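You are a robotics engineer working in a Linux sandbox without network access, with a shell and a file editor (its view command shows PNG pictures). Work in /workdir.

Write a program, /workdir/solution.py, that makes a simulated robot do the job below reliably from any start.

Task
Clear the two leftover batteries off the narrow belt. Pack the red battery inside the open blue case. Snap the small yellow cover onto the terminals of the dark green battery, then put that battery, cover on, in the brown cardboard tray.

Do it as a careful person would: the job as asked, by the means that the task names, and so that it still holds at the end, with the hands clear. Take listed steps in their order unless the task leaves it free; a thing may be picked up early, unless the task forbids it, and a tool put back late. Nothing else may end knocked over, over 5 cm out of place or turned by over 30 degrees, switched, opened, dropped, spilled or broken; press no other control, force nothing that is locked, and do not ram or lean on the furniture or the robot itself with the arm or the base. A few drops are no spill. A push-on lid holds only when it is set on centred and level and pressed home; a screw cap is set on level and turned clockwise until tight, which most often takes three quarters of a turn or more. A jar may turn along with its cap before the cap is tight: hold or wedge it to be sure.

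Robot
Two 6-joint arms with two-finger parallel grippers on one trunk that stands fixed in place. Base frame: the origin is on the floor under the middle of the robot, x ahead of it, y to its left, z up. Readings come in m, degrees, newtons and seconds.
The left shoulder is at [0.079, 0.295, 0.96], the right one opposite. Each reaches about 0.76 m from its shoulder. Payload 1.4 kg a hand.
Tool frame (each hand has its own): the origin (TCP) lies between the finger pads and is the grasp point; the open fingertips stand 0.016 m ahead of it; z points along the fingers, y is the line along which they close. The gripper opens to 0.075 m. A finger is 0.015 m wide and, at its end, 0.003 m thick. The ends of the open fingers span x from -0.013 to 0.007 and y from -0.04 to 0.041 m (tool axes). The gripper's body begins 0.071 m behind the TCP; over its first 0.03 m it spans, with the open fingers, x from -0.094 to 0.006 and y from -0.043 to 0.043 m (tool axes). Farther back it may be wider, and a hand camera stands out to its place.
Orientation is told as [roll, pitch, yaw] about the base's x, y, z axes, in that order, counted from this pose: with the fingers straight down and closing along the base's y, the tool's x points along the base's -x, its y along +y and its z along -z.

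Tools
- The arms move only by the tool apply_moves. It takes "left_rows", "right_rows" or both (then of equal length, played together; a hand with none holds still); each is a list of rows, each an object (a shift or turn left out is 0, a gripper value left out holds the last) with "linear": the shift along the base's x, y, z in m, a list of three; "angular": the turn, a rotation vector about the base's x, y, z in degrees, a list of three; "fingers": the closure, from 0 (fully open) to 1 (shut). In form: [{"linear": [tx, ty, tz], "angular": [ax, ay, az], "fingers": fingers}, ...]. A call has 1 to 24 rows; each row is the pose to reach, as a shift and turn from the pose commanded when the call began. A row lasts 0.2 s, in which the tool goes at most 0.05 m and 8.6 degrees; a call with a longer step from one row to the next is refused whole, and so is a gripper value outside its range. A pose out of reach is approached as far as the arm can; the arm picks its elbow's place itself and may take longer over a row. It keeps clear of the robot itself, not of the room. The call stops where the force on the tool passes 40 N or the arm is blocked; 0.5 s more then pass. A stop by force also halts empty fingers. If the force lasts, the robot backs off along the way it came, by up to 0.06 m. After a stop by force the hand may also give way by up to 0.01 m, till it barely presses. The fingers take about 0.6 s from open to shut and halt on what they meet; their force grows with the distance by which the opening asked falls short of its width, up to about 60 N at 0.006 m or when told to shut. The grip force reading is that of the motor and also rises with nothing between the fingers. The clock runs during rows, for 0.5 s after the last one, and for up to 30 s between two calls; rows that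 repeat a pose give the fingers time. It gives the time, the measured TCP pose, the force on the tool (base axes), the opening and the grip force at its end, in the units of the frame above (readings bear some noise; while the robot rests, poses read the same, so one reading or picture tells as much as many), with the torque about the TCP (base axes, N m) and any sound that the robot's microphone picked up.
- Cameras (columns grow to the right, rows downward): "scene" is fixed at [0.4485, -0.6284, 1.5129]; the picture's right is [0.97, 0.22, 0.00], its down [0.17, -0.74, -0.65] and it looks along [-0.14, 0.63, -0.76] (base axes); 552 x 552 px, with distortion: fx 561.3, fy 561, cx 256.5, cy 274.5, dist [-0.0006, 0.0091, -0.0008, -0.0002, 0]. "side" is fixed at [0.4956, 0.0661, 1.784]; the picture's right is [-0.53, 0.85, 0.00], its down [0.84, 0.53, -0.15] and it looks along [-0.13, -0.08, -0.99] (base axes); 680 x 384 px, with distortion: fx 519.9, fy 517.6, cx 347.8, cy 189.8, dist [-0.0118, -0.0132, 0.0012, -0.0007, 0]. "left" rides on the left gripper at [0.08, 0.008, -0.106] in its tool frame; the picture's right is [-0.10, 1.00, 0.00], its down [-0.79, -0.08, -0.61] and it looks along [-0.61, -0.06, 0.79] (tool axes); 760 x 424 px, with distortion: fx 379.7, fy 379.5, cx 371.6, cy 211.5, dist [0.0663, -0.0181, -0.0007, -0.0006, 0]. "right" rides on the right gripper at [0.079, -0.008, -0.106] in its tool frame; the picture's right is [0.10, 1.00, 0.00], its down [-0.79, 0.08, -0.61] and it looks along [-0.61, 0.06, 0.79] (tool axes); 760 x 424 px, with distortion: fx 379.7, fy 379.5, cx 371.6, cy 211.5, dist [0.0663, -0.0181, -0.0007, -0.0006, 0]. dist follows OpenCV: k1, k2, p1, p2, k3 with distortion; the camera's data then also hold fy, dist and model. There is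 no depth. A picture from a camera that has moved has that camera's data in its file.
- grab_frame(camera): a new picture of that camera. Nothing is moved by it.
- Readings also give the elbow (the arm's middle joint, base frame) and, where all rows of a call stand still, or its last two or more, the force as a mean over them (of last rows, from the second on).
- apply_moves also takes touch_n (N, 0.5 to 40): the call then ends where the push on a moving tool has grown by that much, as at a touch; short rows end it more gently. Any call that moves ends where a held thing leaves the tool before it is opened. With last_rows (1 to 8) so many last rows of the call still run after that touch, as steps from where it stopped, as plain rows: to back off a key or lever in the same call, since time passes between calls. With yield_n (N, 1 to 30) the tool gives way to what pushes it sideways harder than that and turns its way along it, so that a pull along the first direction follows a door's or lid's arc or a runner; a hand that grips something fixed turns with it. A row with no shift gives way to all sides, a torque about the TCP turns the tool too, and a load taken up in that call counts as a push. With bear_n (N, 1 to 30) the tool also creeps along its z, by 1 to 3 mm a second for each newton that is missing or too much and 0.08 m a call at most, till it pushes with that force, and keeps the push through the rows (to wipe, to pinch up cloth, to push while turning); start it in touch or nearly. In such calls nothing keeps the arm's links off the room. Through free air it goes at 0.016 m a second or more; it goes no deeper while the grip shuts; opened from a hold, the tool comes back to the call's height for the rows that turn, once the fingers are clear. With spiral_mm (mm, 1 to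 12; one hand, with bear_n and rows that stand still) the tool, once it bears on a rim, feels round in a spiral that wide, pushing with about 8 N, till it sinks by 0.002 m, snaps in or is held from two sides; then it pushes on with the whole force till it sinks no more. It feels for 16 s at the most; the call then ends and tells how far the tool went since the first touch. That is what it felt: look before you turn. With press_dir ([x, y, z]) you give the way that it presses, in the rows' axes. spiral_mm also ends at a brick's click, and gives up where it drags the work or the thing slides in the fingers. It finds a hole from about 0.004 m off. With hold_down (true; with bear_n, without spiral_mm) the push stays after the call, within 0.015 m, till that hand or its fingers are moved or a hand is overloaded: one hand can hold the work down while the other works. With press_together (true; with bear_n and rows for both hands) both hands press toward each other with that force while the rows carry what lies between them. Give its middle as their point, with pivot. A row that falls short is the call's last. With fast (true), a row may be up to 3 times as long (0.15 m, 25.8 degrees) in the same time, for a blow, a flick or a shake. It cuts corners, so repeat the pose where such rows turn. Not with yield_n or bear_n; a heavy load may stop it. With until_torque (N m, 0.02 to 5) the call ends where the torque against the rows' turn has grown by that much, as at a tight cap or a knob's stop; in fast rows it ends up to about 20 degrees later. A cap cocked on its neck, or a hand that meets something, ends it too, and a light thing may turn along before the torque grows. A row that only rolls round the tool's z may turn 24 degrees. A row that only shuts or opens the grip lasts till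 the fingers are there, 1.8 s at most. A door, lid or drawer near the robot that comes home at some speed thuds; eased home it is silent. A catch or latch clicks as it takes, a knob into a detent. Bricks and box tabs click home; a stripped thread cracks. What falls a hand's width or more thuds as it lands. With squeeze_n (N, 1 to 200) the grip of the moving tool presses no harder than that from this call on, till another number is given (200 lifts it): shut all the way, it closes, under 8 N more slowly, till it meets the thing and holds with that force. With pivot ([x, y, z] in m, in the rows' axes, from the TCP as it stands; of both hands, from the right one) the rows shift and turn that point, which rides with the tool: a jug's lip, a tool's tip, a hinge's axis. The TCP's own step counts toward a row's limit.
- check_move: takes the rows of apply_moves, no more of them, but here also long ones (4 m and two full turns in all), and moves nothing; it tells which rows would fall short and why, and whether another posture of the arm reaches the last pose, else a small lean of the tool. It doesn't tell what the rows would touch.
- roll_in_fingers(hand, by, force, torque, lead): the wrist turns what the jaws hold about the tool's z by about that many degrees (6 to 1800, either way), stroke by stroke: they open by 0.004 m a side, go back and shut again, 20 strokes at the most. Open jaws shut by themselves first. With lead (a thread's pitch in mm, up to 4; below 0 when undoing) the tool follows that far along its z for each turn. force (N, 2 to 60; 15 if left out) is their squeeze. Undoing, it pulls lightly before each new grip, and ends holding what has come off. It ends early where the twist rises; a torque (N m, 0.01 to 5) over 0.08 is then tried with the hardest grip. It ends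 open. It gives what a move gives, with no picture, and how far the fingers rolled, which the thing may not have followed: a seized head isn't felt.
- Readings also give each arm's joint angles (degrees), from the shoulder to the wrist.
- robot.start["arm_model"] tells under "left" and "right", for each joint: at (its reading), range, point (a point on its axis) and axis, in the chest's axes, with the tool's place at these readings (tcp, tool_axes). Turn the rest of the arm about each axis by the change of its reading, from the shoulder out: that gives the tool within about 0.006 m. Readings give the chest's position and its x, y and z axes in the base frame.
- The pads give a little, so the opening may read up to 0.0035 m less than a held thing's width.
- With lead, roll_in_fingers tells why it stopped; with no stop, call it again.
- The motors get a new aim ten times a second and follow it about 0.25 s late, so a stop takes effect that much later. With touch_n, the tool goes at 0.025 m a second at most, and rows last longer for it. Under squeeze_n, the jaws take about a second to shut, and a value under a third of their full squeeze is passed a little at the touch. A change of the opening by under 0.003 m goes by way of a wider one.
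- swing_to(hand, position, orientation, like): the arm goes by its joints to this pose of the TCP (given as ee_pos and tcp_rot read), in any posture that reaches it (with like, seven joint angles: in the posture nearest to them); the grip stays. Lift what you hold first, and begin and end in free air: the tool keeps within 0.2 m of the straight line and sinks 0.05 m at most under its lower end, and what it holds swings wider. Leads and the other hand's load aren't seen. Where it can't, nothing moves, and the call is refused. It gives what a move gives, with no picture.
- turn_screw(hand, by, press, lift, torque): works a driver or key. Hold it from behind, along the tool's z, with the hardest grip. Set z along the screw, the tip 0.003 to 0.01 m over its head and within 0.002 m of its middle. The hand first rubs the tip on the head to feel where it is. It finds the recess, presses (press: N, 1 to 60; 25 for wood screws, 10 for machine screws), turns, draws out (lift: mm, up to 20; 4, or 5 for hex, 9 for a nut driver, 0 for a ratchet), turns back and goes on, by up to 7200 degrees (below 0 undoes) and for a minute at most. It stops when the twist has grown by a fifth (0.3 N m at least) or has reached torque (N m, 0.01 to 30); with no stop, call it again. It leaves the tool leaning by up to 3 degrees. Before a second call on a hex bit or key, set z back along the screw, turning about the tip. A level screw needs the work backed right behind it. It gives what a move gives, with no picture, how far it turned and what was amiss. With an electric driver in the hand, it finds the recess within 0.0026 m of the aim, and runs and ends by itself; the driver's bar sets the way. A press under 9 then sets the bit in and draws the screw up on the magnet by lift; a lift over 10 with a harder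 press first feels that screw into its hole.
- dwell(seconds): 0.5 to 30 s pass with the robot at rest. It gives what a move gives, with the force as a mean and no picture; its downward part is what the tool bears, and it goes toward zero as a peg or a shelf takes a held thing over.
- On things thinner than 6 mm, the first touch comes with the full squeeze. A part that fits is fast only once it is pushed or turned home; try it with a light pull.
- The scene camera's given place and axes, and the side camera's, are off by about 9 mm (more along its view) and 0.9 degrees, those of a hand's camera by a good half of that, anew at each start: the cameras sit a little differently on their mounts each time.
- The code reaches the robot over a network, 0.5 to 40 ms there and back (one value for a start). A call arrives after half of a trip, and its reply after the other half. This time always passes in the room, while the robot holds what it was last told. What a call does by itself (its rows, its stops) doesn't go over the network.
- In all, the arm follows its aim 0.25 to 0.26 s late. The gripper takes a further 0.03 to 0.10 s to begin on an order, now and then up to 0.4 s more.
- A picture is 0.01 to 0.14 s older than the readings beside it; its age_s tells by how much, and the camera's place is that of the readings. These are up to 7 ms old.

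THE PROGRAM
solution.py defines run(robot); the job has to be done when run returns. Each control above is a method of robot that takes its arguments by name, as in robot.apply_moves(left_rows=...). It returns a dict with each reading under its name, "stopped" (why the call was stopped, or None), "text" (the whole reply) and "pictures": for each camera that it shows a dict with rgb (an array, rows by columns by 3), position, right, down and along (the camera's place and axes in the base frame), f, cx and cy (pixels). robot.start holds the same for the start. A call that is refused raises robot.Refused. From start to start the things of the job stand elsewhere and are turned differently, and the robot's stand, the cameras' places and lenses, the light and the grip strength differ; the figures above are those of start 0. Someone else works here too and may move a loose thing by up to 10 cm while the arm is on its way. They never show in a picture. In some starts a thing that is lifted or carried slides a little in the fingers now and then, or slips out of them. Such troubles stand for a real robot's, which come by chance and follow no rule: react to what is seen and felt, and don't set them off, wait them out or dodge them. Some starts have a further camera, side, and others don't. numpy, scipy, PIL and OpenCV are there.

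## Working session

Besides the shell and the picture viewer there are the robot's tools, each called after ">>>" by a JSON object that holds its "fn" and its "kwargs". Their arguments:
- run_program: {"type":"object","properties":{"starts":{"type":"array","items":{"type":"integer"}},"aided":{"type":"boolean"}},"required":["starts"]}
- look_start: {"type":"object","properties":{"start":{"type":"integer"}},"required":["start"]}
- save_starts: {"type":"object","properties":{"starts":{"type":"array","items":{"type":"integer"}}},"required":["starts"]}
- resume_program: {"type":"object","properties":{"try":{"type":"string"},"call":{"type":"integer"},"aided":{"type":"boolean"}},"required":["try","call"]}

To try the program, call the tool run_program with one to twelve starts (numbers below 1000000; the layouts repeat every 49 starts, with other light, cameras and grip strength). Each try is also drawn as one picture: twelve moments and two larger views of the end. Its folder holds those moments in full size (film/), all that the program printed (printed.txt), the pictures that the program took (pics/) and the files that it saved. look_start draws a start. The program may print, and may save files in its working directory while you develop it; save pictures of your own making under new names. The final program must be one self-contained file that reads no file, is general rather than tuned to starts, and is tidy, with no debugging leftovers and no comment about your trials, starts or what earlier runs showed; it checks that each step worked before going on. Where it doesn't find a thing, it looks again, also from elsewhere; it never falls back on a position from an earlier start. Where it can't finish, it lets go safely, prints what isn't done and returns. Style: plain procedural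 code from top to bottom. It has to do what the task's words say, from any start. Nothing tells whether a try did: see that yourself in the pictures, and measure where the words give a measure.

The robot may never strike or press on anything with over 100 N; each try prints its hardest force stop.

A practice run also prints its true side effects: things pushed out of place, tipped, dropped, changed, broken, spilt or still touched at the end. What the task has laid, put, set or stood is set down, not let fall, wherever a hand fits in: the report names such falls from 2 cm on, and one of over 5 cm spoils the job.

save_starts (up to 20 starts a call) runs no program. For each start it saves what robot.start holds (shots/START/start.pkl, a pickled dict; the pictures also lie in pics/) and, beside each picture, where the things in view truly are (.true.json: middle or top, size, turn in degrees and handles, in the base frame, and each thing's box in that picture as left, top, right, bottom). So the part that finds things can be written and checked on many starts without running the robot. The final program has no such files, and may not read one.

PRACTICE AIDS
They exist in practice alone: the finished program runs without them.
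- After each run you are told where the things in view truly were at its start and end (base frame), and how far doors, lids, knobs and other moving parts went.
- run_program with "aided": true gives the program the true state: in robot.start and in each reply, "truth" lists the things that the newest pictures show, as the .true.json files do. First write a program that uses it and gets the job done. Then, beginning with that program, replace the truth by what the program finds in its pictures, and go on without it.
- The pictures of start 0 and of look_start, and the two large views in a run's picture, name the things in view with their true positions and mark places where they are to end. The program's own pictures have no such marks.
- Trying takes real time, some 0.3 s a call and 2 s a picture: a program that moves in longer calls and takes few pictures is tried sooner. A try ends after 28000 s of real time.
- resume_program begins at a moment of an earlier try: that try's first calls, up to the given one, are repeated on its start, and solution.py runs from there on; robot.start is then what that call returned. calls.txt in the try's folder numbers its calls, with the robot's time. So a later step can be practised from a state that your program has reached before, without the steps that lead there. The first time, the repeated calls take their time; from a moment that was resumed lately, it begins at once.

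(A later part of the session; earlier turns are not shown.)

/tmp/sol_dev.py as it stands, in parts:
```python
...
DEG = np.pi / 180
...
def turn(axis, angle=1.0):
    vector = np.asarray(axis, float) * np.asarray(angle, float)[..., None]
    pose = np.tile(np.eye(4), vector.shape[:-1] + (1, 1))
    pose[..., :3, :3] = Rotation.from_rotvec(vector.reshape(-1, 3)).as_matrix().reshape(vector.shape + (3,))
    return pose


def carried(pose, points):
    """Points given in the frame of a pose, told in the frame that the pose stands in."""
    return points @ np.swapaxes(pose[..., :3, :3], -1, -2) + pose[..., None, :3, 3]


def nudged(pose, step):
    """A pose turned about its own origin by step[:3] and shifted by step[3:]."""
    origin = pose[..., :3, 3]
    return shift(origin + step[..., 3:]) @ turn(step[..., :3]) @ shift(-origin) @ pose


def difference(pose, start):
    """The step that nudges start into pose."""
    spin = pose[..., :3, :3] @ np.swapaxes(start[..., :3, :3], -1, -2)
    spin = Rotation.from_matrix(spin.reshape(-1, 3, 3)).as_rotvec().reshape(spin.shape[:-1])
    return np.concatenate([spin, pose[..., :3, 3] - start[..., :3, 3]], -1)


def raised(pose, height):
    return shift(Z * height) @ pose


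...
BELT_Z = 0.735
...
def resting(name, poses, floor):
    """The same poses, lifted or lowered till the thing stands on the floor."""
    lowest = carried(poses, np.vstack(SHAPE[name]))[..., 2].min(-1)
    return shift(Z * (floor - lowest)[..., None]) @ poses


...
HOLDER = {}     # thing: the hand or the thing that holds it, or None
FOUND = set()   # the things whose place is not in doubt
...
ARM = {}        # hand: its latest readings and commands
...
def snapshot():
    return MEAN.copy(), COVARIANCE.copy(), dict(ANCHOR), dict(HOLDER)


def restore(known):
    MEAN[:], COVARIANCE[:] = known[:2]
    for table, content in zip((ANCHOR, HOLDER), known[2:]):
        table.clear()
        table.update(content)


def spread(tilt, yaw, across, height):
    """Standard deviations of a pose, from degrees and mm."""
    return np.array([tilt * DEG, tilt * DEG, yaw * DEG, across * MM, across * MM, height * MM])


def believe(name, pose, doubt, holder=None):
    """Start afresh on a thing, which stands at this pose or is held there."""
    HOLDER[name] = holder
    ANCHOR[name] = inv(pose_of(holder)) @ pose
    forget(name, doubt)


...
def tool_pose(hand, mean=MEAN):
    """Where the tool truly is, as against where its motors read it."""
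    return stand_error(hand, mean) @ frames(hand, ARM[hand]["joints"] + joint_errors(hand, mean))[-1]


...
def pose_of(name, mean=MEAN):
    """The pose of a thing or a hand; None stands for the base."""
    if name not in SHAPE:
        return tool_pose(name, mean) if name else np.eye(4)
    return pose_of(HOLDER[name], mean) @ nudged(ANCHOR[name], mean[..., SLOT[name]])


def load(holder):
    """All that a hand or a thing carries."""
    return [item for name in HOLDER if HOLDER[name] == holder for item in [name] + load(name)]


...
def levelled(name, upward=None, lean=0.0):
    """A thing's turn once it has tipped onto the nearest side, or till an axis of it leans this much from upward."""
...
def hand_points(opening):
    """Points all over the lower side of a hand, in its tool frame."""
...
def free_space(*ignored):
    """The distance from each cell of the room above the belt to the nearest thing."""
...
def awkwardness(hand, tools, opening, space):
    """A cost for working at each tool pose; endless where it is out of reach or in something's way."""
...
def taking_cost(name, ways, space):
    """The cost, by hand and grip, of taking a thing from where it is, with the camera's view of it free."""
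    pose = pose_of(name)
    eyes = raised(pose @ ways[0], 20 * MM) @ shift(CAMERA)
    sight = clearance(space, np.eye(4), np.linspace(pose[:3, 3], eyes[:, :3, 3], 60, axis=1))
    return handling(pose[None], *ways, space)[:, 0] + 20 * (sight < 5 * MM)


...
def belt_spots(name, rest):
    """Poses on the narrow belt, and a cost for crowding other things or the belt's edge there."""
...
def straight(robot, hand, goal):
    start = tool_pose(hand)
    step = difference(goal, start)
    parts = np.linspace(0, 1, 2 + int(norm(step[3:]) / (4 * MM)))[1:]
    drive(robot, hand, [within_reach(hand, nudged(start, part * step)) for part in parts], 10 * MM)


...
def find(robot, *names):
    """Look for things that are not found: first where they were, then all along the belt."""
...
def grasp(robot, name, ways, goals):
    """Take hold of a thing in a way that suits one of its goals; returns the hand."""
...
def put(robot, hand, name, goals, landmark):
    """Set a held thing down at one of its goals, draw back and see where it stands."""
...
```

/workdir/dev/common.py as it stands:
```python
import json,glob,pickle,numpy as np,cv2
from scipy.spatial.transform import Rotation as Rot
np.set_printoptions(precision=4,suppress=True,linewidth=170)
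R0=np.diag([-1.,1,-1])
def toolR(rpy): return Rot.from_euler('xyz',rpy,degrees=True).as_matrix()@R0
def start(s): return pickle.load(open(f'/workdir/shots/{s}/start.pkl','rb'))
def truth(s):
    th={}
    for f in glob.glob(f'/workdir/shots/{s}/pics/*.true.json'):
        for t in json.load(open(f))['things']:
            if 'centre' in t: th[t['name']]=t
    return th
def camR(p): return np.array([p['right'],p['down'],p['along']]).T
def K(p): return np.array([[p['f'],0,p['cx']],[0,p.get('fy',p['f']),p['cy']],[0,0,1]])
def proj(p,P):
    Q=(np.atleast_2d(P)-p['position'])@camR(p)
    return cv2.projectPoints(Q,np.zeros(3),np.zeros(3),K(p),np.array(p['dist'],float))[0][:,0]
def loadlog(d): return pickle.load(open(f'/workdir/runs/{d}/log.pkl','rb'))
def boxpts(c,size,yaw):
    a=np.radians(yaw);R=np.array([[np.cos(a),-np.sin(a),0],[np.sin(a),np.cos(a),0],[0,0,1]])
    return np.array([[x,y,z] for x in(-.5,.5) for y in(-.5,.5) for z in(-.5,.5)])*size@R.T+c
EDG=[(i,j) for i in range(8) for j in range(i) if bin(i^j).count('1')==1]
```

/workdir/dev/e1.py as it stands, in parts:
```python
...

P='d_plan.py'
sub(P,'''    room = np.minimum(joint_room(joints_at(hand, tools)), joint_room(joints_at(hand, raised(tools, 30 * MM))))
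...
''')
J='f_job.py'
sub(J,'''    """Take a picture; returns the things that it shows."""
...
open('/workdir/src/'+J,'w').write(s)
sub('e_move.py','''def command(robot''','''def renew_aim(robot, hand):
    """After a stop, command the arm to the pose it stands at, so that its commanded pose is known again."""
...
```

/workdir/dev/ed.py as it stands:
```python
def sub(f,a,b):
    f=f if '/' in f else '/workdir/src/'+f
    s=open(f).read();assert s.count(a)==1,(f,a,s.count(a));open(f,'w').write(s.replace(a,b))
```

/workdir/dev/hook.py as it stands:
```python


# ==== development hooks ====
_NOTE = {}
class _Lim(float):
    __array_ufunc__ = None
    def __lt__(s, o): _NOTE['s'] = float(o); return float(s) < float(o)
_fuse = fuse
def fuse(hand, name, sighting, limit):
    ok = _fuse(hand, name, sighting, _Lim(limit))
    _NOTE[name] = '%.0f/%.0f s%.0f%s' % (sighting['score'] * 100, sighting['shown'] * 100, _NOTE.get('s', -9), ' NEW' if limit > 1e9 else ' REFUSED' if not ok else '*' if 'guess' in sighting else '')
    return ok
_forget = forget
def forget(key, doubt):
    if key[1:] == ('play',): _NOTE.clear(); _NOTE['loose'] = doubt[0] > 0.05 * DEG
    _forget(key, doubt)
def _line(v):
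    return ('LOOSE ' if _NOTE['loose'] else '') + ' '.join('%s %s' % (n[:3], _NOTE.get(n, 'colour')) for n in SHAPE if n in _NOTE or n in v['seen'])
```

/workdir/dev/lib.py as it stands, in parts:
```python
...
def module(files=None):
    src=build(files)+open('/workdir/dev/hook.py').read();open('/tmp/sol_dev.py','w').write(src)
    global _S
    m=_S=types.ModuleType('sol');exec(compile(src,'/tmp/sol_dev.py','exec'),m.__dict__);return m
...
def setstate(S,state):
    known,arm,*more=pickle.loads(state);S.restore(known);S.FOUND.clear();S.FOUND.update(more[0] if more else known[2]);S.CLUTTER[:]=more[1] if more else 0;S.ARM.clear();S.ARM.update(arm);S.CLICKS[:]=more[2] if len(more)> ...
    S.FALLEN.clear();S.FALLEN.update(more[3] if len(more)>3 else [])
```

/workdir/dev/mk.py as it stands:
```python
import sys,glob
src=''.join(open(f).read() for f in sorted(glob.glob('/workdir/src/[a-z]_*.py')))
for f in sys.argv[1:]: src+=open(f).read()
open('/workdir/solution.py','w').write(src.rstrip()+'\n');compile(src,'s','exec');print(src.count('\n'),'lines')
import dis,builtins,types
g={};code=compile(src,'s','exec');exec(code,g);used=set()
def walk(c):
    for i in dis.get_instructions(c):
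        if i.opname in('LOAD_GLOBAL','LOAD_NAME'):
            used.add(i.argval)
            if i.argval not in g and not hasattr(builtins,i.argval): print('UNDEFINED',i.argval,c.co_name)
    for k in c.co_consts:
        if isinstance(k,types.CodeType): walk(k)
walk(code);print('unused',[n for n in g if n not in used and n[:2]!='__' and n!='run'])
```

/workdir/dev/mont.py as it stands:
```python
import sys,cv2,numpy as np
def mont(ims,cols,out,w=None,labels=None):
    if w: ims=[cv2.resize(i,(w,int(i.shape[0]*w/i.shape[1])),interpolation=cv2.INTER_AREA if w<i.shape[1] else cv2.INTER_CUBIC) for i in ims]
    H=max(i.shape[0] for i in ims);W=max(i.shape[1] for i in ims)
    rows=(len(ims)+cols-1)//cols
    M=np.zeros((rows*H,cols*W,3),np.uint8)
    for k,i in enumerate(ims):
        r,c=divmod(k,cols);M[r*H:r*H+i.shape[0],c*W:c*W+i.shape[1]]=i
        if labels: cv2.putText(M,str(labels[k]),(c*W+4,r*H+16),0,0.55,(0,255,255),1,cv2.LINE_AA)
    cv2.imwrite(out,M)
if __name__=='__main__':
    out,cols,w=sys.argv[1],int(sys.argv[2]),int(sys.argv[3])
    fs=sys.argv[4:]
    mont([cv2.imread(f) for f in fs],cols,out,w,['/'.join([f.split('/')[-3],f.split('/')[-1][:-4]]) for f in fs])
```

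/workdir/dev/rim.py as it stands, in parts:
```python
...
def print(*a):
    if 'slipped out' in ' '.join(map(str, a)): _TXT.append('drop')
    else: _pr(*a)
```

View /workdir/dev/m.png

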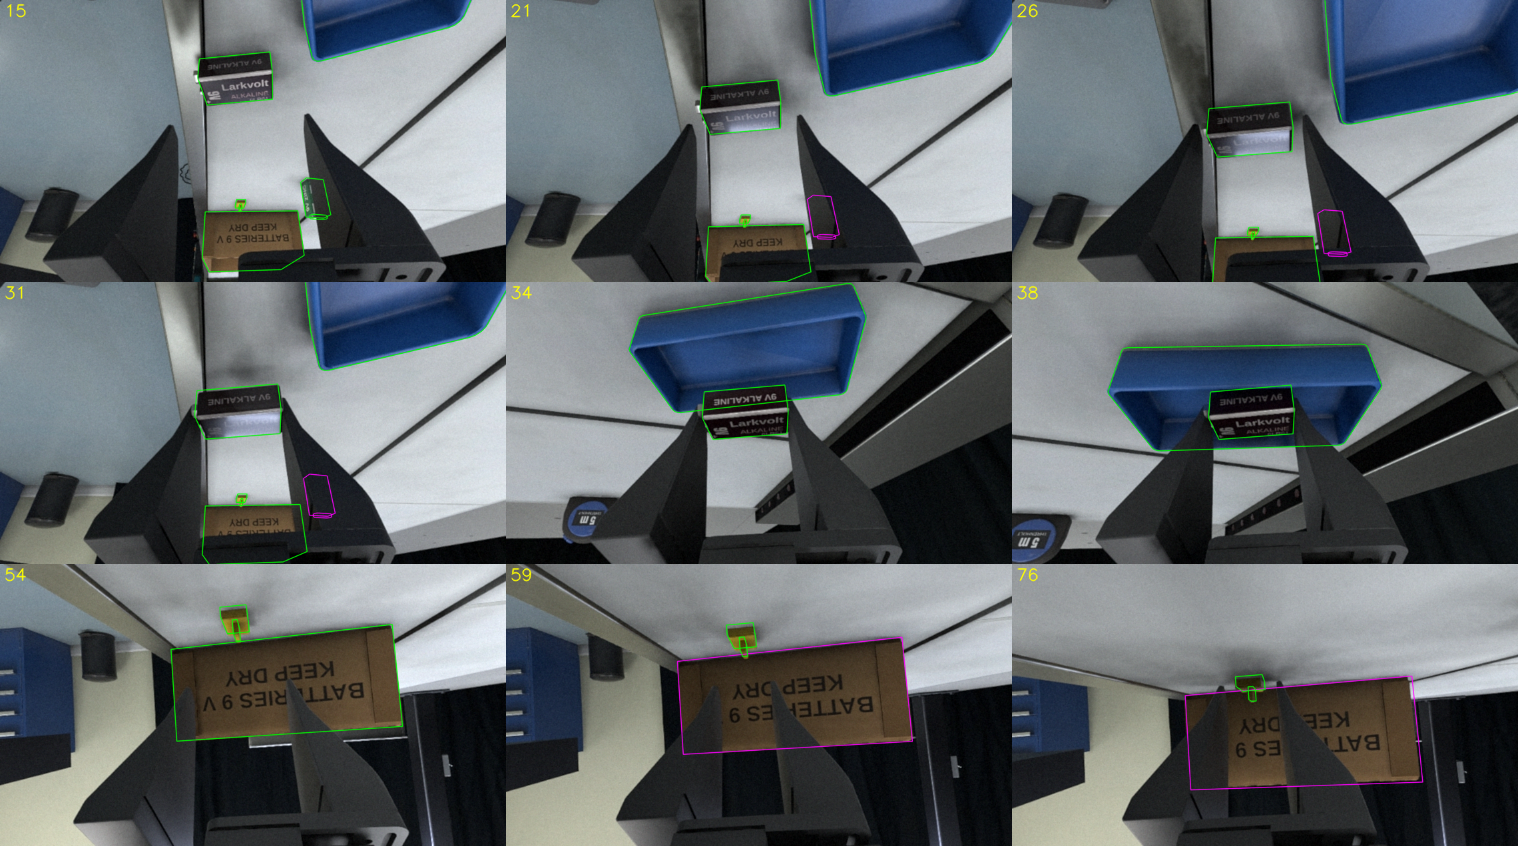

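```bash
cd /workdir/dev; cat > q9.py <<'E'
from lib import *
from numpy.linalg import inv
S=module();np.set_printoptions(precision=1,suppress=True,linewidth=200)
setstate(S,pickle.load(open('/tmp/s51.pkl','rb')))
cover, space = S.pose_of("cover"), S.free_space("cover")
for ways in (S.rib_grips,S.body_grips):
    w=ways('cover',cover);c=S.taking_cost('cover',w,space);n=16 if ways is S.rib_grips else 20
    print(ways.__name__);print(c.reshape(-1,n))
setstate(S,pickle.load(open('/tmp/s76.pkl','rb')))
S.ARM['left']['opening']=.013;S.believe('cover',S.pose_of('cover'),S.spread(.6,1,1,.4),'left')
for tw in (0,1,2,3,5,8,-3):
    k=S.snapshot()
    S.believe('cover',S.nudged(S.pose_of('cover'),np.r_[S.tool_pose('left')[:3,1]*tw*S.DEG,0,0,0]),S.spread(.6,1,1,.4),'left')
    g,gc=S.belt_spots('cover',S.levelled('cover'));grip=inv(S.pose_of('cover'))@S.tool_pose('left')
    c=gc+S.awkwardness('left',g@grip,.029,S.free_space())
    p=S.hand_points(.029);T=g[0]@grip
    print(tw,'tilt',-np.degrees(np.arcsin(T[2,0])).round(1),np.isfinite(c).sum(),c.min(),'gap',(S.carried(T,p[p[:,2]<-.02])[:,2].min()-S.BELT_Z)*1e3)
    S.restore(k)
E
OMP_NUM_THREADS=1 timeout 300 python3 q9.py
```

```text
rib_grips
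[[ inf  inf  inf  inf  inf  inf  inf  inf  inf  inf  inf  inf  inf  inf  inf  inf]
 [ inf  inf  inf  inf  inf  inf  inf  inf  inf  inf  inf  inf  inf  inf  inf  inf]
 [ inf  inf  inf  inf  inf  inf  1.6 20.8 20.5 20.5 21.1 21.9 25.4  inf  inf  inf]
 [ inf  inf  inf  inf  inf  inf  inf  inf  inf  inf  inf  inf  inf  inf  inf  inf]]
body_grips
[[ inf  inf  inf  inf  inf  inf  inf  inf  inf  inf  inf  inf  inf  inf  inf  inf  inf  inf  inf  inf]
 [ inf  inf  inf  inf  inf  inf  inf  inf  inf  inf  inf  inf  inf  inf  inf  inf  inf  7.9  inf  inf]
 [ inf  inf  inf  inf  inf  inf  inf  inf  inf  inf  inf  inf  inf  inf  inf  inf  inf  inf  inf  inf]
 [ inf  inf  inf  inf  inf  inf  inf  inf  inf  inf  inf  inf  inf  inf  inf  inf  inf  inf  inf  inf]
 [ inf  inf  inf  inf  inf  inf  inf 21.5 20.8 20.6 20.8 21.7 23.4  inf  inf  inf  inf  inf  inf  inf]
 [ inf  inf  inf  inf  inf  inf  inf  inf  inf  inf  inf  inf  inf  inf  inf  inf  inf  inf  inf  inf]
 [ inf  inf  inf  inf  inf  inf  inf  inf  inf  inf  inf  inf  inf  inf  inf  inf  inf  inf  inf  inf]
 [ inf  inf  inf  inf  inf  inf  inf  inf  inf  inf  inf  inf  inf  inf  inf  inf  inf  inf  inf  inf]]
0 tilt 49.9 343 4.703354735267767 gap 7.159605648263456
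1 tilt 50.9 346 6.540492925716438 gap 4.7811517785190105
2 tilt 51.9 345 9.440668130382512 gap 2.40304625513188
3 tilt 52.9 0 inf gap 0.026013472345653987
5 tilt 54.9 0 inf gap -4.721938149892191
8 tilt 57.9 0 inf gap -11.81774076298614
-3 tilt 46.9 346 2.2740756990665556 gap 14.28981313071187
```

```bash
cd /workdir/dev; cat ed.py; PYTHONPATH=. python3 - <<'E'
from ed import sub
sub('d_plan','''def berths(name, rest):''','''def leaning_spots(hand, name):
    """Poses on the belt for a held thing, which at a high cost may lean about the line between the fingers."""
    poses, costs = belt_spots(name, levelled(name))
    leans = np.array([0, 5, -5, 10, -10, 20, -20, 40, -40])
    poses = poses[:, None] @ turn(tool_pose(hand)[:3, 1] @ pose_of(name)[:3, :3], leans * DEG)
    return resting(name, poses, BELT_Z).reshape(-1, 4, 4), (costs[:, None] + 2 * abs(leans)).ravel()


def berths(name, rest):''')
sub('e_move','''def lift(robot, hand, height):
    straight(robot, hand, raised(tool_pose(hand), height))
''','''def is_low(hand):
    return tool_pose(hand)[2, 3] < BELT_Z + 0.11


def lift(robot, hand, height):
    if is_low(hand):
        straight(robot, hand, raised(tool_pose(hand), height))
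''')
sub('f_job','''        if tool_pose(hand)[2, 3] < BELT_Z + 0.11:
''','''        if is_low(hand):
''')
sub('f_job','''            put(robot, hand, name, lambda: belt_spots(name, levelled(name)), name)
''','''            put(robot, hand, name, lambda: leaning_spots(hand, name), name)
            if norm(difference(levelled(name), pose_of(name))[:3]) > 3 * DEG:
                FOUND.discard(name)
''')
sub('f_job','''        find(robot, landmark)
''','''        find(robot, *{landmark} - {name})
''')
E
cat x5.py x8.py; cat > x9.py <<'E'


# ==== development: forced steep grips and twisted beliefs ====
_CASE = {}
_cap0 = cap; _grasp0 = grasp; _awk0 = awkwardness; _bg0 = body_grips; _undone0 = undone; _begin0 = begin
def begin(start):
    _begin0(start)
    _CASE['k'] = int(abs(start['left_ee_pos'][0]) * 1e4) % 3
    t = {t['name']: t for t in start['truth'] if 'centre' in t}
    if abs(t['terminal cover']['centre'][1] + 0.1) < 0.002 and abs(t['terminal cover']['centre'][0] - 0.52) < 0.002: _CASE['k'] = 0
    print('case', _CASE)
def undone(): return [s for s in _undone0() if s[1] != 'red' or _CASE['k'] == 2]
def _steep(name, pose):
    grips, widths = _bg0(name, pose)
    tilt = -np.degrees(np.arcsin((pose @ grips)[:, 2, 0]))
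    ok = np.isfinite(taking_cost(name, (grips, widths), free_space(name)).min(0))
    keep = ok & (tilt > tilt[ok].max() - 1)
    return grips[keep], widths[keep]
def _provoke(robot, name):
    global awkwardness
    _CASE['done'] = 1
    hand = grasp(robot, name, _steep, lambda: belt_spots(name, levelled(name)))
    top = -np.arcsin(tool_pose(hand)[2, 0]) - {0: 7, 1: 7, 2: 14}[_CASE['k']] * DEG
    def awkwardness(hand, tools, *a): return np.where((-np.arcsin(tools[..., 2, 0]) > top) & bool(HOLDER[name]) & ('put' not in _CASE), np.inf, _awk0(hand, tools, *a))
    put(robot, hand, name, lambda: belt_spots(name, levelled(name)), name)
_fh0 = free_hands
def free_hands(robot):
    _fh0(robot); _CASE['put'] = 1
def cap(robot, name):
    if 'done' not in _CASE: return _provoke(robot, ['cover', 'green'][_CASE['k']])
    _cap0(robot, name)
_del0 = deliver
def deliver(robot, name):
    if 'done' not in _CASE and name == 'red': return _provoke(robot, 'red')
    _del0(robot, name)
E
python3 mk.py hook.py foot.py x9.py
```

```text
def sub(f,a,b):
    f=f if '/' in f else '/workdir/src/'+f
    s=open(f).read();assert s.count(a)==1,(f,a,s.count(a));open(f,'w').write(s.replace(a,b))
_MAXPICS = 130; _SKIPRED = True; _DROPS = [('green', 0.0, 0, 30), ('cover', 0.3, 70, -25), ('green+cover', 0.3, 0, 25)]

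_MAXPICS = 400
_observe = observe
def observe(view, name):
    return False if name == 'red' else _observe(view, name)
_look_at = look_at
def look_at(robot, point, swing=0.0):
    if len(UNSEEN) < 4 and FOUND.issuperset(set(SHAPE) - {'red'}): return
    return _look_at(robot, point, swing)
_td = touch_down; _ONCE = [1]
def touch_down(robot, hand, goal):
    if _ONCE and not load(hand):
        _ONCE.pop(); goal = goal @ shift(5.8 * MM * Y)
        lift(robot, hand, 6 * MM); lower_to(robot, hand, raised(goal, 10 * MM), MM)
    _td(robot, hand, goal)
1668 lines
unused ['_N', '_grasp0']Traceback (most recent call last):
  File "<stdin>", line 2, in <module>
  File "/workdir/dev/ed.py", line 3, in sub
    s=open(f).read();assert s.count(a)==1,(f,a,s.count(a));open(f,'w').write(s.replace(a,b))
      ~~~~^^^
FileNotFoundError: [Errno 2] No such file or directory: '/workdir/src/d_plan'
```

>>> {"fn": "run_program", "kwargs": {"starts": [419378,3,10,17,24,31,38,45], "aided": true}}

```text
start 419378: the program ran to its end; ended at 67 s after 52 calls; force stops 0; side effects: used battery/cap is still touched; picture: runs/063_start419378/film.png
truly, at the start (base frame, m): block battery middle [0.489, 0.166, 0.744], turned -77.0 degrees; blue battery case top [0.531, 0.269, 0.738], turned 114.0 degrees; used battery middle [0.606, -0.014, 0.759], turned 168.0 degrees; shipping tray top [0.55, -0.242, 0.74], turned 93.0 degrees; terminal cover middle [0.52, -0.1, 0.741], turned -90.0 degrees; shipping tray middle [0.55, -0.242, 0.771], turned 93.0 degrees; battery case middle [0.531, 0.269, 0.748], turned 114.0 degrees
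truly, at the end (base frame, m): block battery middle [0.489, 0.166, 0.744], turned -77.0 degrees; blue battery case top [0.531, 0.269, 0.738], turned 114.0 degrees; used battery middle [0.606, -0.014, 0.759], turned 168.0 degrees; shipping tray top [0.55, -0.242, 0.74], turned 93.0 degrees; terminal cover middle [0.519, -0.101, 0.872], turned -90.0 degrees; shipping tray middle [0.55, -0.242, 0.771], turned 93.0 degrees; battery case middle [0.531, 0.269, 0.748], turned 114.0 degrees
truly, parts that move: infeed emergency stop slides from 0 (shut) to 6 (open) mm: 0 at the start, 0 to 0 on the way, 0 at the end; infeed start button slides from 0 (shut) to 3 (open) mm: -0 at the start, -0 to -0 on the way, -0 at the end; infeed main switch turns from 0 (shut) to 90 (open) degrees: 90 at the start, 90 to 90 on the way, 90 at the end; infeed mode selector turns from -35 (shut) to 35 (open) degrees: -35 at the start, -35 to -35 on the way, -35 at the end
#0 case {'k': 0}
#34 Setback: the left hand reaches no place for the cover
#39 Setback: the left hand reaches no place for the cover
#44 Setback: the left hand reaches no place for the cover
#49 Setback: the left hand reaches no place for the cover
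#52 print:1587 < run:1546 < run:1629 RuntimeError('repeated Setback: the left hand reaches no place for the cover')
#10 survey:0 | calls 52 pics 12 cpu 14

start 3: the program ran to its end; ended at 72 s after 49 calls; force stops 0; side effects: used battery/cap is still touched; picture: runs/063_start3/film.png
truly, at the start (base frame, m): block battery middle [0.54, 0.063, 0.744], turned -82.0 degrees; blue battery case top [0.589, 0.183, 0.738], turned 66.0 degrees; used battery middle [0.61, 0.006, 0.759], turned -132.0 degrees; shipping tray top [0.546, -0.372, 0.74], turned 5.0 degrees; terminal cover middle [0.52, -0.1, 0.741], turned -90.0 degrees; battery case middle [0.589, 0.183, 0.748], turned 66.0 degrees; shipping tray middle [0.546, -0.372, 0.771], turned 5.0 degrees
truly, at the end (base frame, m): block battery middle [0.54, 0.063, 0.744], turned -82.0 degrees; blue battery case top [0.589, 0.183, 0.738], turned 66.0 degrees; used battery middle [0.61, 0.006, 0.759], turned -132.0 degrees; shipping tray top [0.546, -0.372, 0.74], turned 5.0 degrees; terminal cover middle [0.52, -0.1, 0.878], turned -90.0 degrees; tape measure middle [0.75, -0.064, 0.768], turned -90.0 degrees; shipping tray middle [0.546, -0.372, 0.771], turned 5.0 degrees; battery case middle [0.589, 0.183, 0.748], turned 66.0 degrees
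truly, parts that move: infeed emergency stop slides from 0 (shut) to 6 (open) mm: 0 at the start, 0 to 0 on the way, 0 at the end; infeed start button slides from 0 (shut) to 3 (open) mm: -0 at the start, -0 to -0 on the way, -0 at the end; infeed main switch turns from 0 (shut) to 90 (open) degrees: 90 at the start, 90 to 90 on the way, 90 at the end; infeed mode selector turns from -35 (shut) to 35 (open) degrees: -35 at the start, -35 to -35 on the way, -35 at the end
#0 case {'k': 0}
#31 Setback: the right hand reaches no place for the cover
#36 Setback: the right hand reaches no place for the cover
#41 Setback: the right hand reaches no place for the cover
#46 Setback: the right hand reaches no place for the cover
#49 print:1587 < run:1546 < run:1629 RuntimeError('repeated Setback: the right hand reaches no place for the cover')
#10 survey:0 | calls 49 pics 13 cpu 17

start 10: the program ran to its end; ended at 67 s after 46 calls; force stops 0; side effects: used battery is still touched; picture: runs/063_start10/film.png
truly, at the start (base frame, m): block battery middle [0.563, 0.017, 0.744], turned 42.0 degrees; blue battery case top [0.585, 0.279, 0.738], turned 20.0 degrees; used battery middle [0.596, -0.153, 0.759], turned -59.0 degrees; shipping tray top [0.529, -0.434, 0.74], turned -89.0 degrees; terminal cover middle [0.52, -0.15, 0.741], turned -90.0 degrees; battery case middle [0.585, 0.279, 0.748], turned 20.0 degrees; shipping tray middle [0.529, -0.434, 0.771], turned -89.0 degrees
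truly, at the end (base frame, m): block battery middle [0.563, 0.017, 0.744], turned 42.0 degrees; blue battery case top [0.585, 0.279, 0.738], turned 20.0 degrees; used battery middle [0.58, -0.157, 0.88], turned -58.0 degrees; shipping tray top [0.529, -0.434, 0.74], turned -89.0 degrees; terminal cover middle [0.52, -0.15, 0.741], turned -90.0 degrees; shipping tray middle [0.529, -0.434, 0.771], turned -89.0 degrees; tape measure middle [0.849, 0.05, 0.768], turned -90.0 degrees; battery case middle [0.585, 0.279, 0.748], turned 20.0 degrees
truly, parts that move: infeed emergency stop slides from 0 (shut) to 6 (open) mm: 0 at the start, 0 to 0 on the way, 0 at the end; infeed start button slides from 0 (shut) to 3 (open) mm: -0 at the start, -0 to -0 on the way, -0 at the end; infeed main switch turns from 0 (shut) to 90 (open) degrees: 90 at the start, 90 to 90 on the way, 90 at the end; infeed mode selector turns from -35 (shut) to 35 (open) degrees: -35 at the start, -35 to -35 on the way, -35 at the end
#0 case {'k': 1}
#28 Setback: the right hand reaches no place for the green battery
#33 Setback: the right hand reaches no place for the green battery
#38 Setback: the right hand reaches no place for the green battery
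#43 Setback: the right hand reaches no place for the green battery
#46 print:1587 < run:1546 < run:1629 RuntimeError('repeated Setback: the right hand reaches no place for the green battery')
#10 survey:0 | calls 46 pics 13 cpu 16

start 17: the program ran to its end; ended at 60 s after 45 calls; force stops 0; side effects: out battery is still touched; picture: runs/063_start17/film.png
truly, at the start (base frame, m): block battery middle [0.613, 0.078, 0.744], turned 87.0 degrees; blue battery case top [0.555, 0.287, 0.738], turned -63.0 degrees; used battery middle [0.523, 0.04, 0.759], turned -138.0 degrees; shipping tray top [0.556, -0.244, 0.74], turned 168.0 degrees; terminal cover middle [0.52, -0.05, 0.741], turned -90.0 degrees; battery case middle [0.555, 0.287, 0.748], turned -63.0 degrees; shipping tray middle [0.556, -0.244, 0.771], turned 168.0 degrees
truly, at the end (base frame, m): block battery middle [0.585, 0.091, 0.854], turned 87.0 degrees; blue battery case top [0.555, 0.287, 0.738], turned -63.0 degrees; used battery middle [0.523, 0.04, 0.759], turned -138.0 degrees; shipping tray top [0.556, -0.244, 0.74], turned 168.0 degrees; terminal cover middle [0.52, -0.05, 0.741], turned -90.0 degrees; battery case middle [0.555, 0.287, 0.748], turned -63.0 degrees; tape measure middle [0.75, 0.316, 0.768], turned -90.0 degrees; shipping tray middle [0.556, -0.244, 0.771], turned 168.0 degrees
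truly, parts that move: infeed start button slides from 0 (shut) to 3 (open) mm: -0 at the start, -0 to -0 on the way, -0 at the end; infeed mode selector turns from -35 (shut) to 35 (open) degrees: -35 at the start, -35 to -35 on the way, -35 at the end; infeed emergency stop slides from 0 (shut) to 6 (open) mm: 0 at the start, 0 to 0 on the way, 0 at the end; infeed main switch turns from 0 (shut) to 90 (open) degrees: 90 at the start, 90 to 90 on the way, 90 at the end
#0 case {'k': 2}
#25 Setback: the left hand reaches no place for the red battery
#30 Setback: the left hand reaches no place for the red battery
#35 Setback: the left hand reaches no place for the red battery
#40 Setback: the left hand reaches no place for the red battery
#45 print:1587 < run:1546 < run:1629 RuntimeError('repeated Setback: the left hand reaches no place for the red battery')
#10 survey:0 | calls 45 pics 12 cpu 13

start 24: the program ran to its end; ended at 187 s after 137 calls; force stops 0; side effects: none; picture: runs/063_start24/film.png
truly, at the start (base frame, m): block battery middle [0.46, 0.071, 0.744], turned -62.0 degrees; blue battery case top [0.46, 0.249, 0.739], turned -68.0 degrees; used battery middle [0.509, -0.004, 0.759], turned 137.0 degrees; shipping tray top [0.53, -0.327, 0.739], turned -87.0 degrees; terminal cover middle [0.47, -0.1, 0.741], turned -90.0 degrees; battery case middle [0.46, 0.249, 0.749], turned -68.0 degrees; shipping tray middle [0.53, -0.327, 0.77], turned -87.0 degrees
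truly, at the end (base frame, m): block battery middle [0.46, 0.071, 0.744], turned -62.0 degrees; blue battery case top [0.46, 0.249, 0.739], turned -68.0 degrees; used battery middle [0.531, -0.326, 0.763], turned -173.0 degrees; shipping tray top [0.53, -0.327, 0.739], turned -87.0 degrees; battery case middle [0.46, 0.249, 0.749], turned -68.0 degrees; terminal cover middle [0.531, -0.326, 0.791], turned 6.0 degrees; shipping tray middle [0.53, -0.327, 0.77], turned -87.0 degrees
truly, parts that move: infeed emergency stop slides from 0 (shut) to 6 (open) mm: 0 at the start, 0 to 0 on the way, 0 at the end; infeed start button slides from 0 (shut) to 3 (open) mm: -0 at the start, -0 to -0 on the way, -0 at the end; infeed main switch turns from 0 (shut) to 90 (open) degrees: 90 at the start, 90 to 90 on the way, 90 at the end; infeed mode selector turns from -35 (shut) to 35 (open) degrees: -35 at the start, -35 to -35 on the way, -35 at the end
#0 case {'k': 0}
#12 Setback: the cover is not where it was
#10 survey:0 #75 cap:1 #103 green:1 #136 green:0 | calls 137 pics 28 cpu 30

start 31: the program ran to its end; ended at 59 s after 43 calls; force stops 0; side effects: used battery/cap is still touched; picture: runs/063_start31/film.png
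truly, at the start (base frame, m): block battery middle [0.52, 0.006, 0.744], turned -146.0 degrees; blue battery case top [0.518, 0.28, 0.738], turned -134.0 degrees; used battery middle [0.436, 0.107, 0.759], turned 174.0 degrees; shipping tray top [0.503, -0.231, 0.74], turned 0.0 degrees; terminal cover middle [0.47, -0.1, 0.741], turned -90.0 degrees; shipping tray middle [0.503, -0.231, 0.771], turned 0.0 degrees; battery case middle [0.518, 0.28, 0.748], turned -134.0 degrees
truly, at the end (base frame, m): block battery middle [0.52, 0.006, 0.744], turned -146.0 degrees; blue battery case top [0.518, 0.28, 0.738], turned -134.0 degrees; used battery middle [0.436, 0.107, 0.759], turned 174.0 degrees; shipping tray top [0.503, -0.231, 0.74], turned 0.0 degrees; terminal cover middle [0.468, -0.098, 0.878], turned -91.0 degrees; shipping tray middle [0.503, -0.231, 0.771], turned 0.0 degrees; battery case middle [0.518, 0.28, 0.748], turned -134.0 degrees; tape measure middle [0.7, 0.224, 0.768], turned -90.0 degrees
truly, parts that move: infeed emergency stop slides from 0 (shut) to 6 (open) mm: 0 at the start, 0 to 0 on the way, 0 at the end; infeed start button slides from 0 (shut) to 3 (open) mm: -0 at the start, -0 to -0 on the way, -0 at the end; infeed main switch turns from 0 (shut) to 90 (open) degrees: 90 at the start, 90 to 90 on the way, 90 at the end; infeed mode selector turns from -35 (shut) to 35 (open) degrees: -35 at the start, -35 to -35 on the way, -35 at the end
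#0 case {'k': 0}
#25 Setback: the left hand reaches no place for the cover
#30 Setback: the left hand reaches no place for the cover
#35 Setback: the left hand reaches no place for the cover
#40 Setback: the left hand reaches no place for the cover
#43 print:1587 < run:1546 < run:1629 RuntimeError('repeated Setback: the left hand reaches no place for the cover')
#10 survey:0 | calls 43 pics 12 cpu 15

start 38: the program ran to its end; ended at 58 s after 44 calls; force stops 0; side effects: used battery/cap is still touched; picture: runs/063_start38/film.png
truly, at the start (base frame, m): block battery middle [0.435, 0.055, 0.744], turned 68.0 degrees; blue battery case top [0.492, 0.283, 0.738], turned -19.0 degrees; used battery middle [0.432, 0.111, 0.759], turned -35.0 degrees; shipping tray top [0.454, -0.298, 0.74], turned -162.0 degrees; terminal cover middle [0.42, -0.1, 0.741], turned -90.0 degrees; shipping tray middle [0.454, -0.298, 0.771], turned -162.0 degrees; battery case middle [0.492, 0.283, 0.748], turned -19.0 degrees; tape measure middle [0.65, 0.21, 0.768], turned -90.0 degrees
truly, at the end (base frame, m): block battery middle [0.435, 0.055, 0.744], turned 68.0 degrees; blue battery case top [0.492, 0.283, 0.738], turned -19.0 degrees; used battery middle [0.432, 0.111, 0.759], turned -35.0 degrees; shipping tray top [0.454, -0.298, 0.74], turned -162.0 degrees; terminal cover middle [0.419, -0.098, 0.876], turned -86.0 degrees; shipping tray middle [0.454, -0.298, 0.771], turned -162.0 degrees; tape measure middle [0.65, 0.21, 0.768], turned -90.0 degrees; battery case middle [0.492, 0.283, 0.748], turned -19.0 degrees
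truly, parts that move: infeed emergency stop slides from 0 (shut) to 6 (open) mm: 0 at the start, 0 to 0 on the way, 0 at the end; infeed start button slides from 0 (shut) to 3 (open) mm: -0 at the start, -0 to -0 on the way, -0 at the end; infeed main switch turns from 0 (shut) to 90 (open) degrees: 90 at the start, 90 to 90 on the way, 90 at the end; infeed mode selector turns from -35 (shut) to 35 (open) degrees: -35 at the start, -35 to -35 on the way, -35 at the end
#0 case {'k': 0}
#26 Setback: the left hand reaches no place for the cover
#31 Setback: the left hand reaches no place for the cover
#36 Setback: the left hand reaches no place for the cover
#41 Setback: the left hand reaches no place for the cover
#44 print:1587 < run:1546 < run:1629 RuntimeError('repeated Setback: the left hand reaches no place for the cover')
#10 survey:0 | calls 44 pics 12 cpu 14

start 45: the program ran to its end; ended at 65 s after 45 calls; force stops 0; side effects: used battery/cap is still touched; picture: runs/063_start45/film.png
truly, at the start (base frame, m): block battery middle [0.532, -0.016, 0.744], turned -165.0 degrees; blue battery case top [0.484, 0.103, 0.738], turned -175.0 degrees; used battery middle [0.443, -0.022, 0.759], turned 70.0 degrees; shipping tray top [0.534, -0.38, 0.739], turned -88.0 degrees; terminal cover middle [0.47, -0.15, 0.741], turned -90.0 degrees; battery case middle [0.484, 0.103, 0.748], turned -175.0 degrees; shipping tray middle [0.534, -0.38, 0.77], turned -88.0 degrees
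truly, at the end (base frame, m): block battery middle [0.532, -0.016, 0.744], turned -165.0 degrees; blue battery case top [0.484, 0.103, 0.738], turned -175.0 degrees; used battery middle [0.443, -0.022, 0.759], turned 70.0 degrees; shipping tray top [0.534, -0.38, 0.739], turned -88.0 degrees; terminal cover middle [0.472, -0.147, 0.889], turned -89.0 degrees; shipping tray middle [0.534, -0.38, 0.77], turned -88.0 degrees; battery case middle [0.484, 0.103, 0.748], turned -175.0 degrees; tape measure middle [0.7, 0.108, 0.768], turned -90.0 degrees
truly, parts that move: infeed emergency stop slides from 0 (shut) to 6 (open) mm: 0 at the start, 0 to 0 on the way, 0 at the end; infeed start button slides from 0 (shut) to 3 (open) mm: -0 at the start, -0 to -0 on the way, -0 at the end; infeed main switch turns from 0 (shut) to 90 (open) degrees: 90 at the start, 90 to 90 on the way, 90 at the end; infeed mode selector turns from -35 (shut) to 35 (open) degrees: -35 at the start, -35 to -35 on the way, -35 at the end
#0 case {'k': 0}
#29 Setback: the right hand reaches no place for the cover
#34 Setback: the right hand reaches no place for the cover
#39 Setback: the right hand reaches no place for the cover
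#42 Setback: the right hand reaches no place for the cover
#45 print:1587 < run:1546 < run:1629 RuntimeError('repeated Setback: the right hand reaches no place for the cover')
#10 survey:0 | calls 45 pics 12 cpu 16
```

```bash
cd /workdir/dev; PYTHONPATH=. python3 - <<'E' && python3 mk.py hook.py foot.py x9.py
from ed import sub
sub('d_plan.py','''def berths(name, rest):''','''def leaning_spots(hand, name):
    """Poses on the belt for a held thing, which at a high cost may lean about the line between the fingers."""
    poses, costs = belt_spots(name, levelled(name))
    leans = np.array([0, 5, -5, 10, -10, 15, -15, 25, -25, 45, -45])
    poses = poses[:, None] @ turn(tool_pose(hand)[:3, 1] @ pose_of(name)[:3, :3], leans * DEG)
    return resting(name, poses, BELT_Z).reshape(-1, 4, 4), (costs[:, None] + 2 * abs(leans)).ravel()


def berths(name, rest):''')
sub('e_move.py','''def lift(robot, hand, height):
    straight(robot, hand, raised(tool_pose(hand), height))
''','''def is_low(hand):
    return tool_pose(hand)[2, 3] < BELT_Z + 0.11


def lift(robot, hand, height):
    if is_low(hand):
        straight(robot, hand, raised(tool_pose(hand), height))
''')
sub('f_job.py','''        if tool_pose(hand)[2, 3] < BELT_Z + 0.11:
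''','''        if is_low(hand):
''')
sub('f_job.py','''            put(robot, hand, name, lambda: belt_spots(name, levelled(name)), name)
''','''            put(robot, hand, name, lambda: leaning_spots(hand, name), name)
            if norm(difference(levelled(name), pose_of(name))[:3]) > 3 * DEG:
                FOUND.discard(name)
''')
sub('f_job.py','''        find(robot, landmark)
''','''        find(robot, *{landmark} - {name})
''')
E
grep -n "leaning_spots\|is_low" ../solution.py
```

```text
1683 lines
unused ['_N', '_grasp0']
1002:def leaning_spots(hand, name):
1156:def is_low(hand):
1161:    if is_low(hand):
1516:        if is_low(hand):
1522:            put(robot, hand, name, lambda: leaning_spots(hand, name), name)
```

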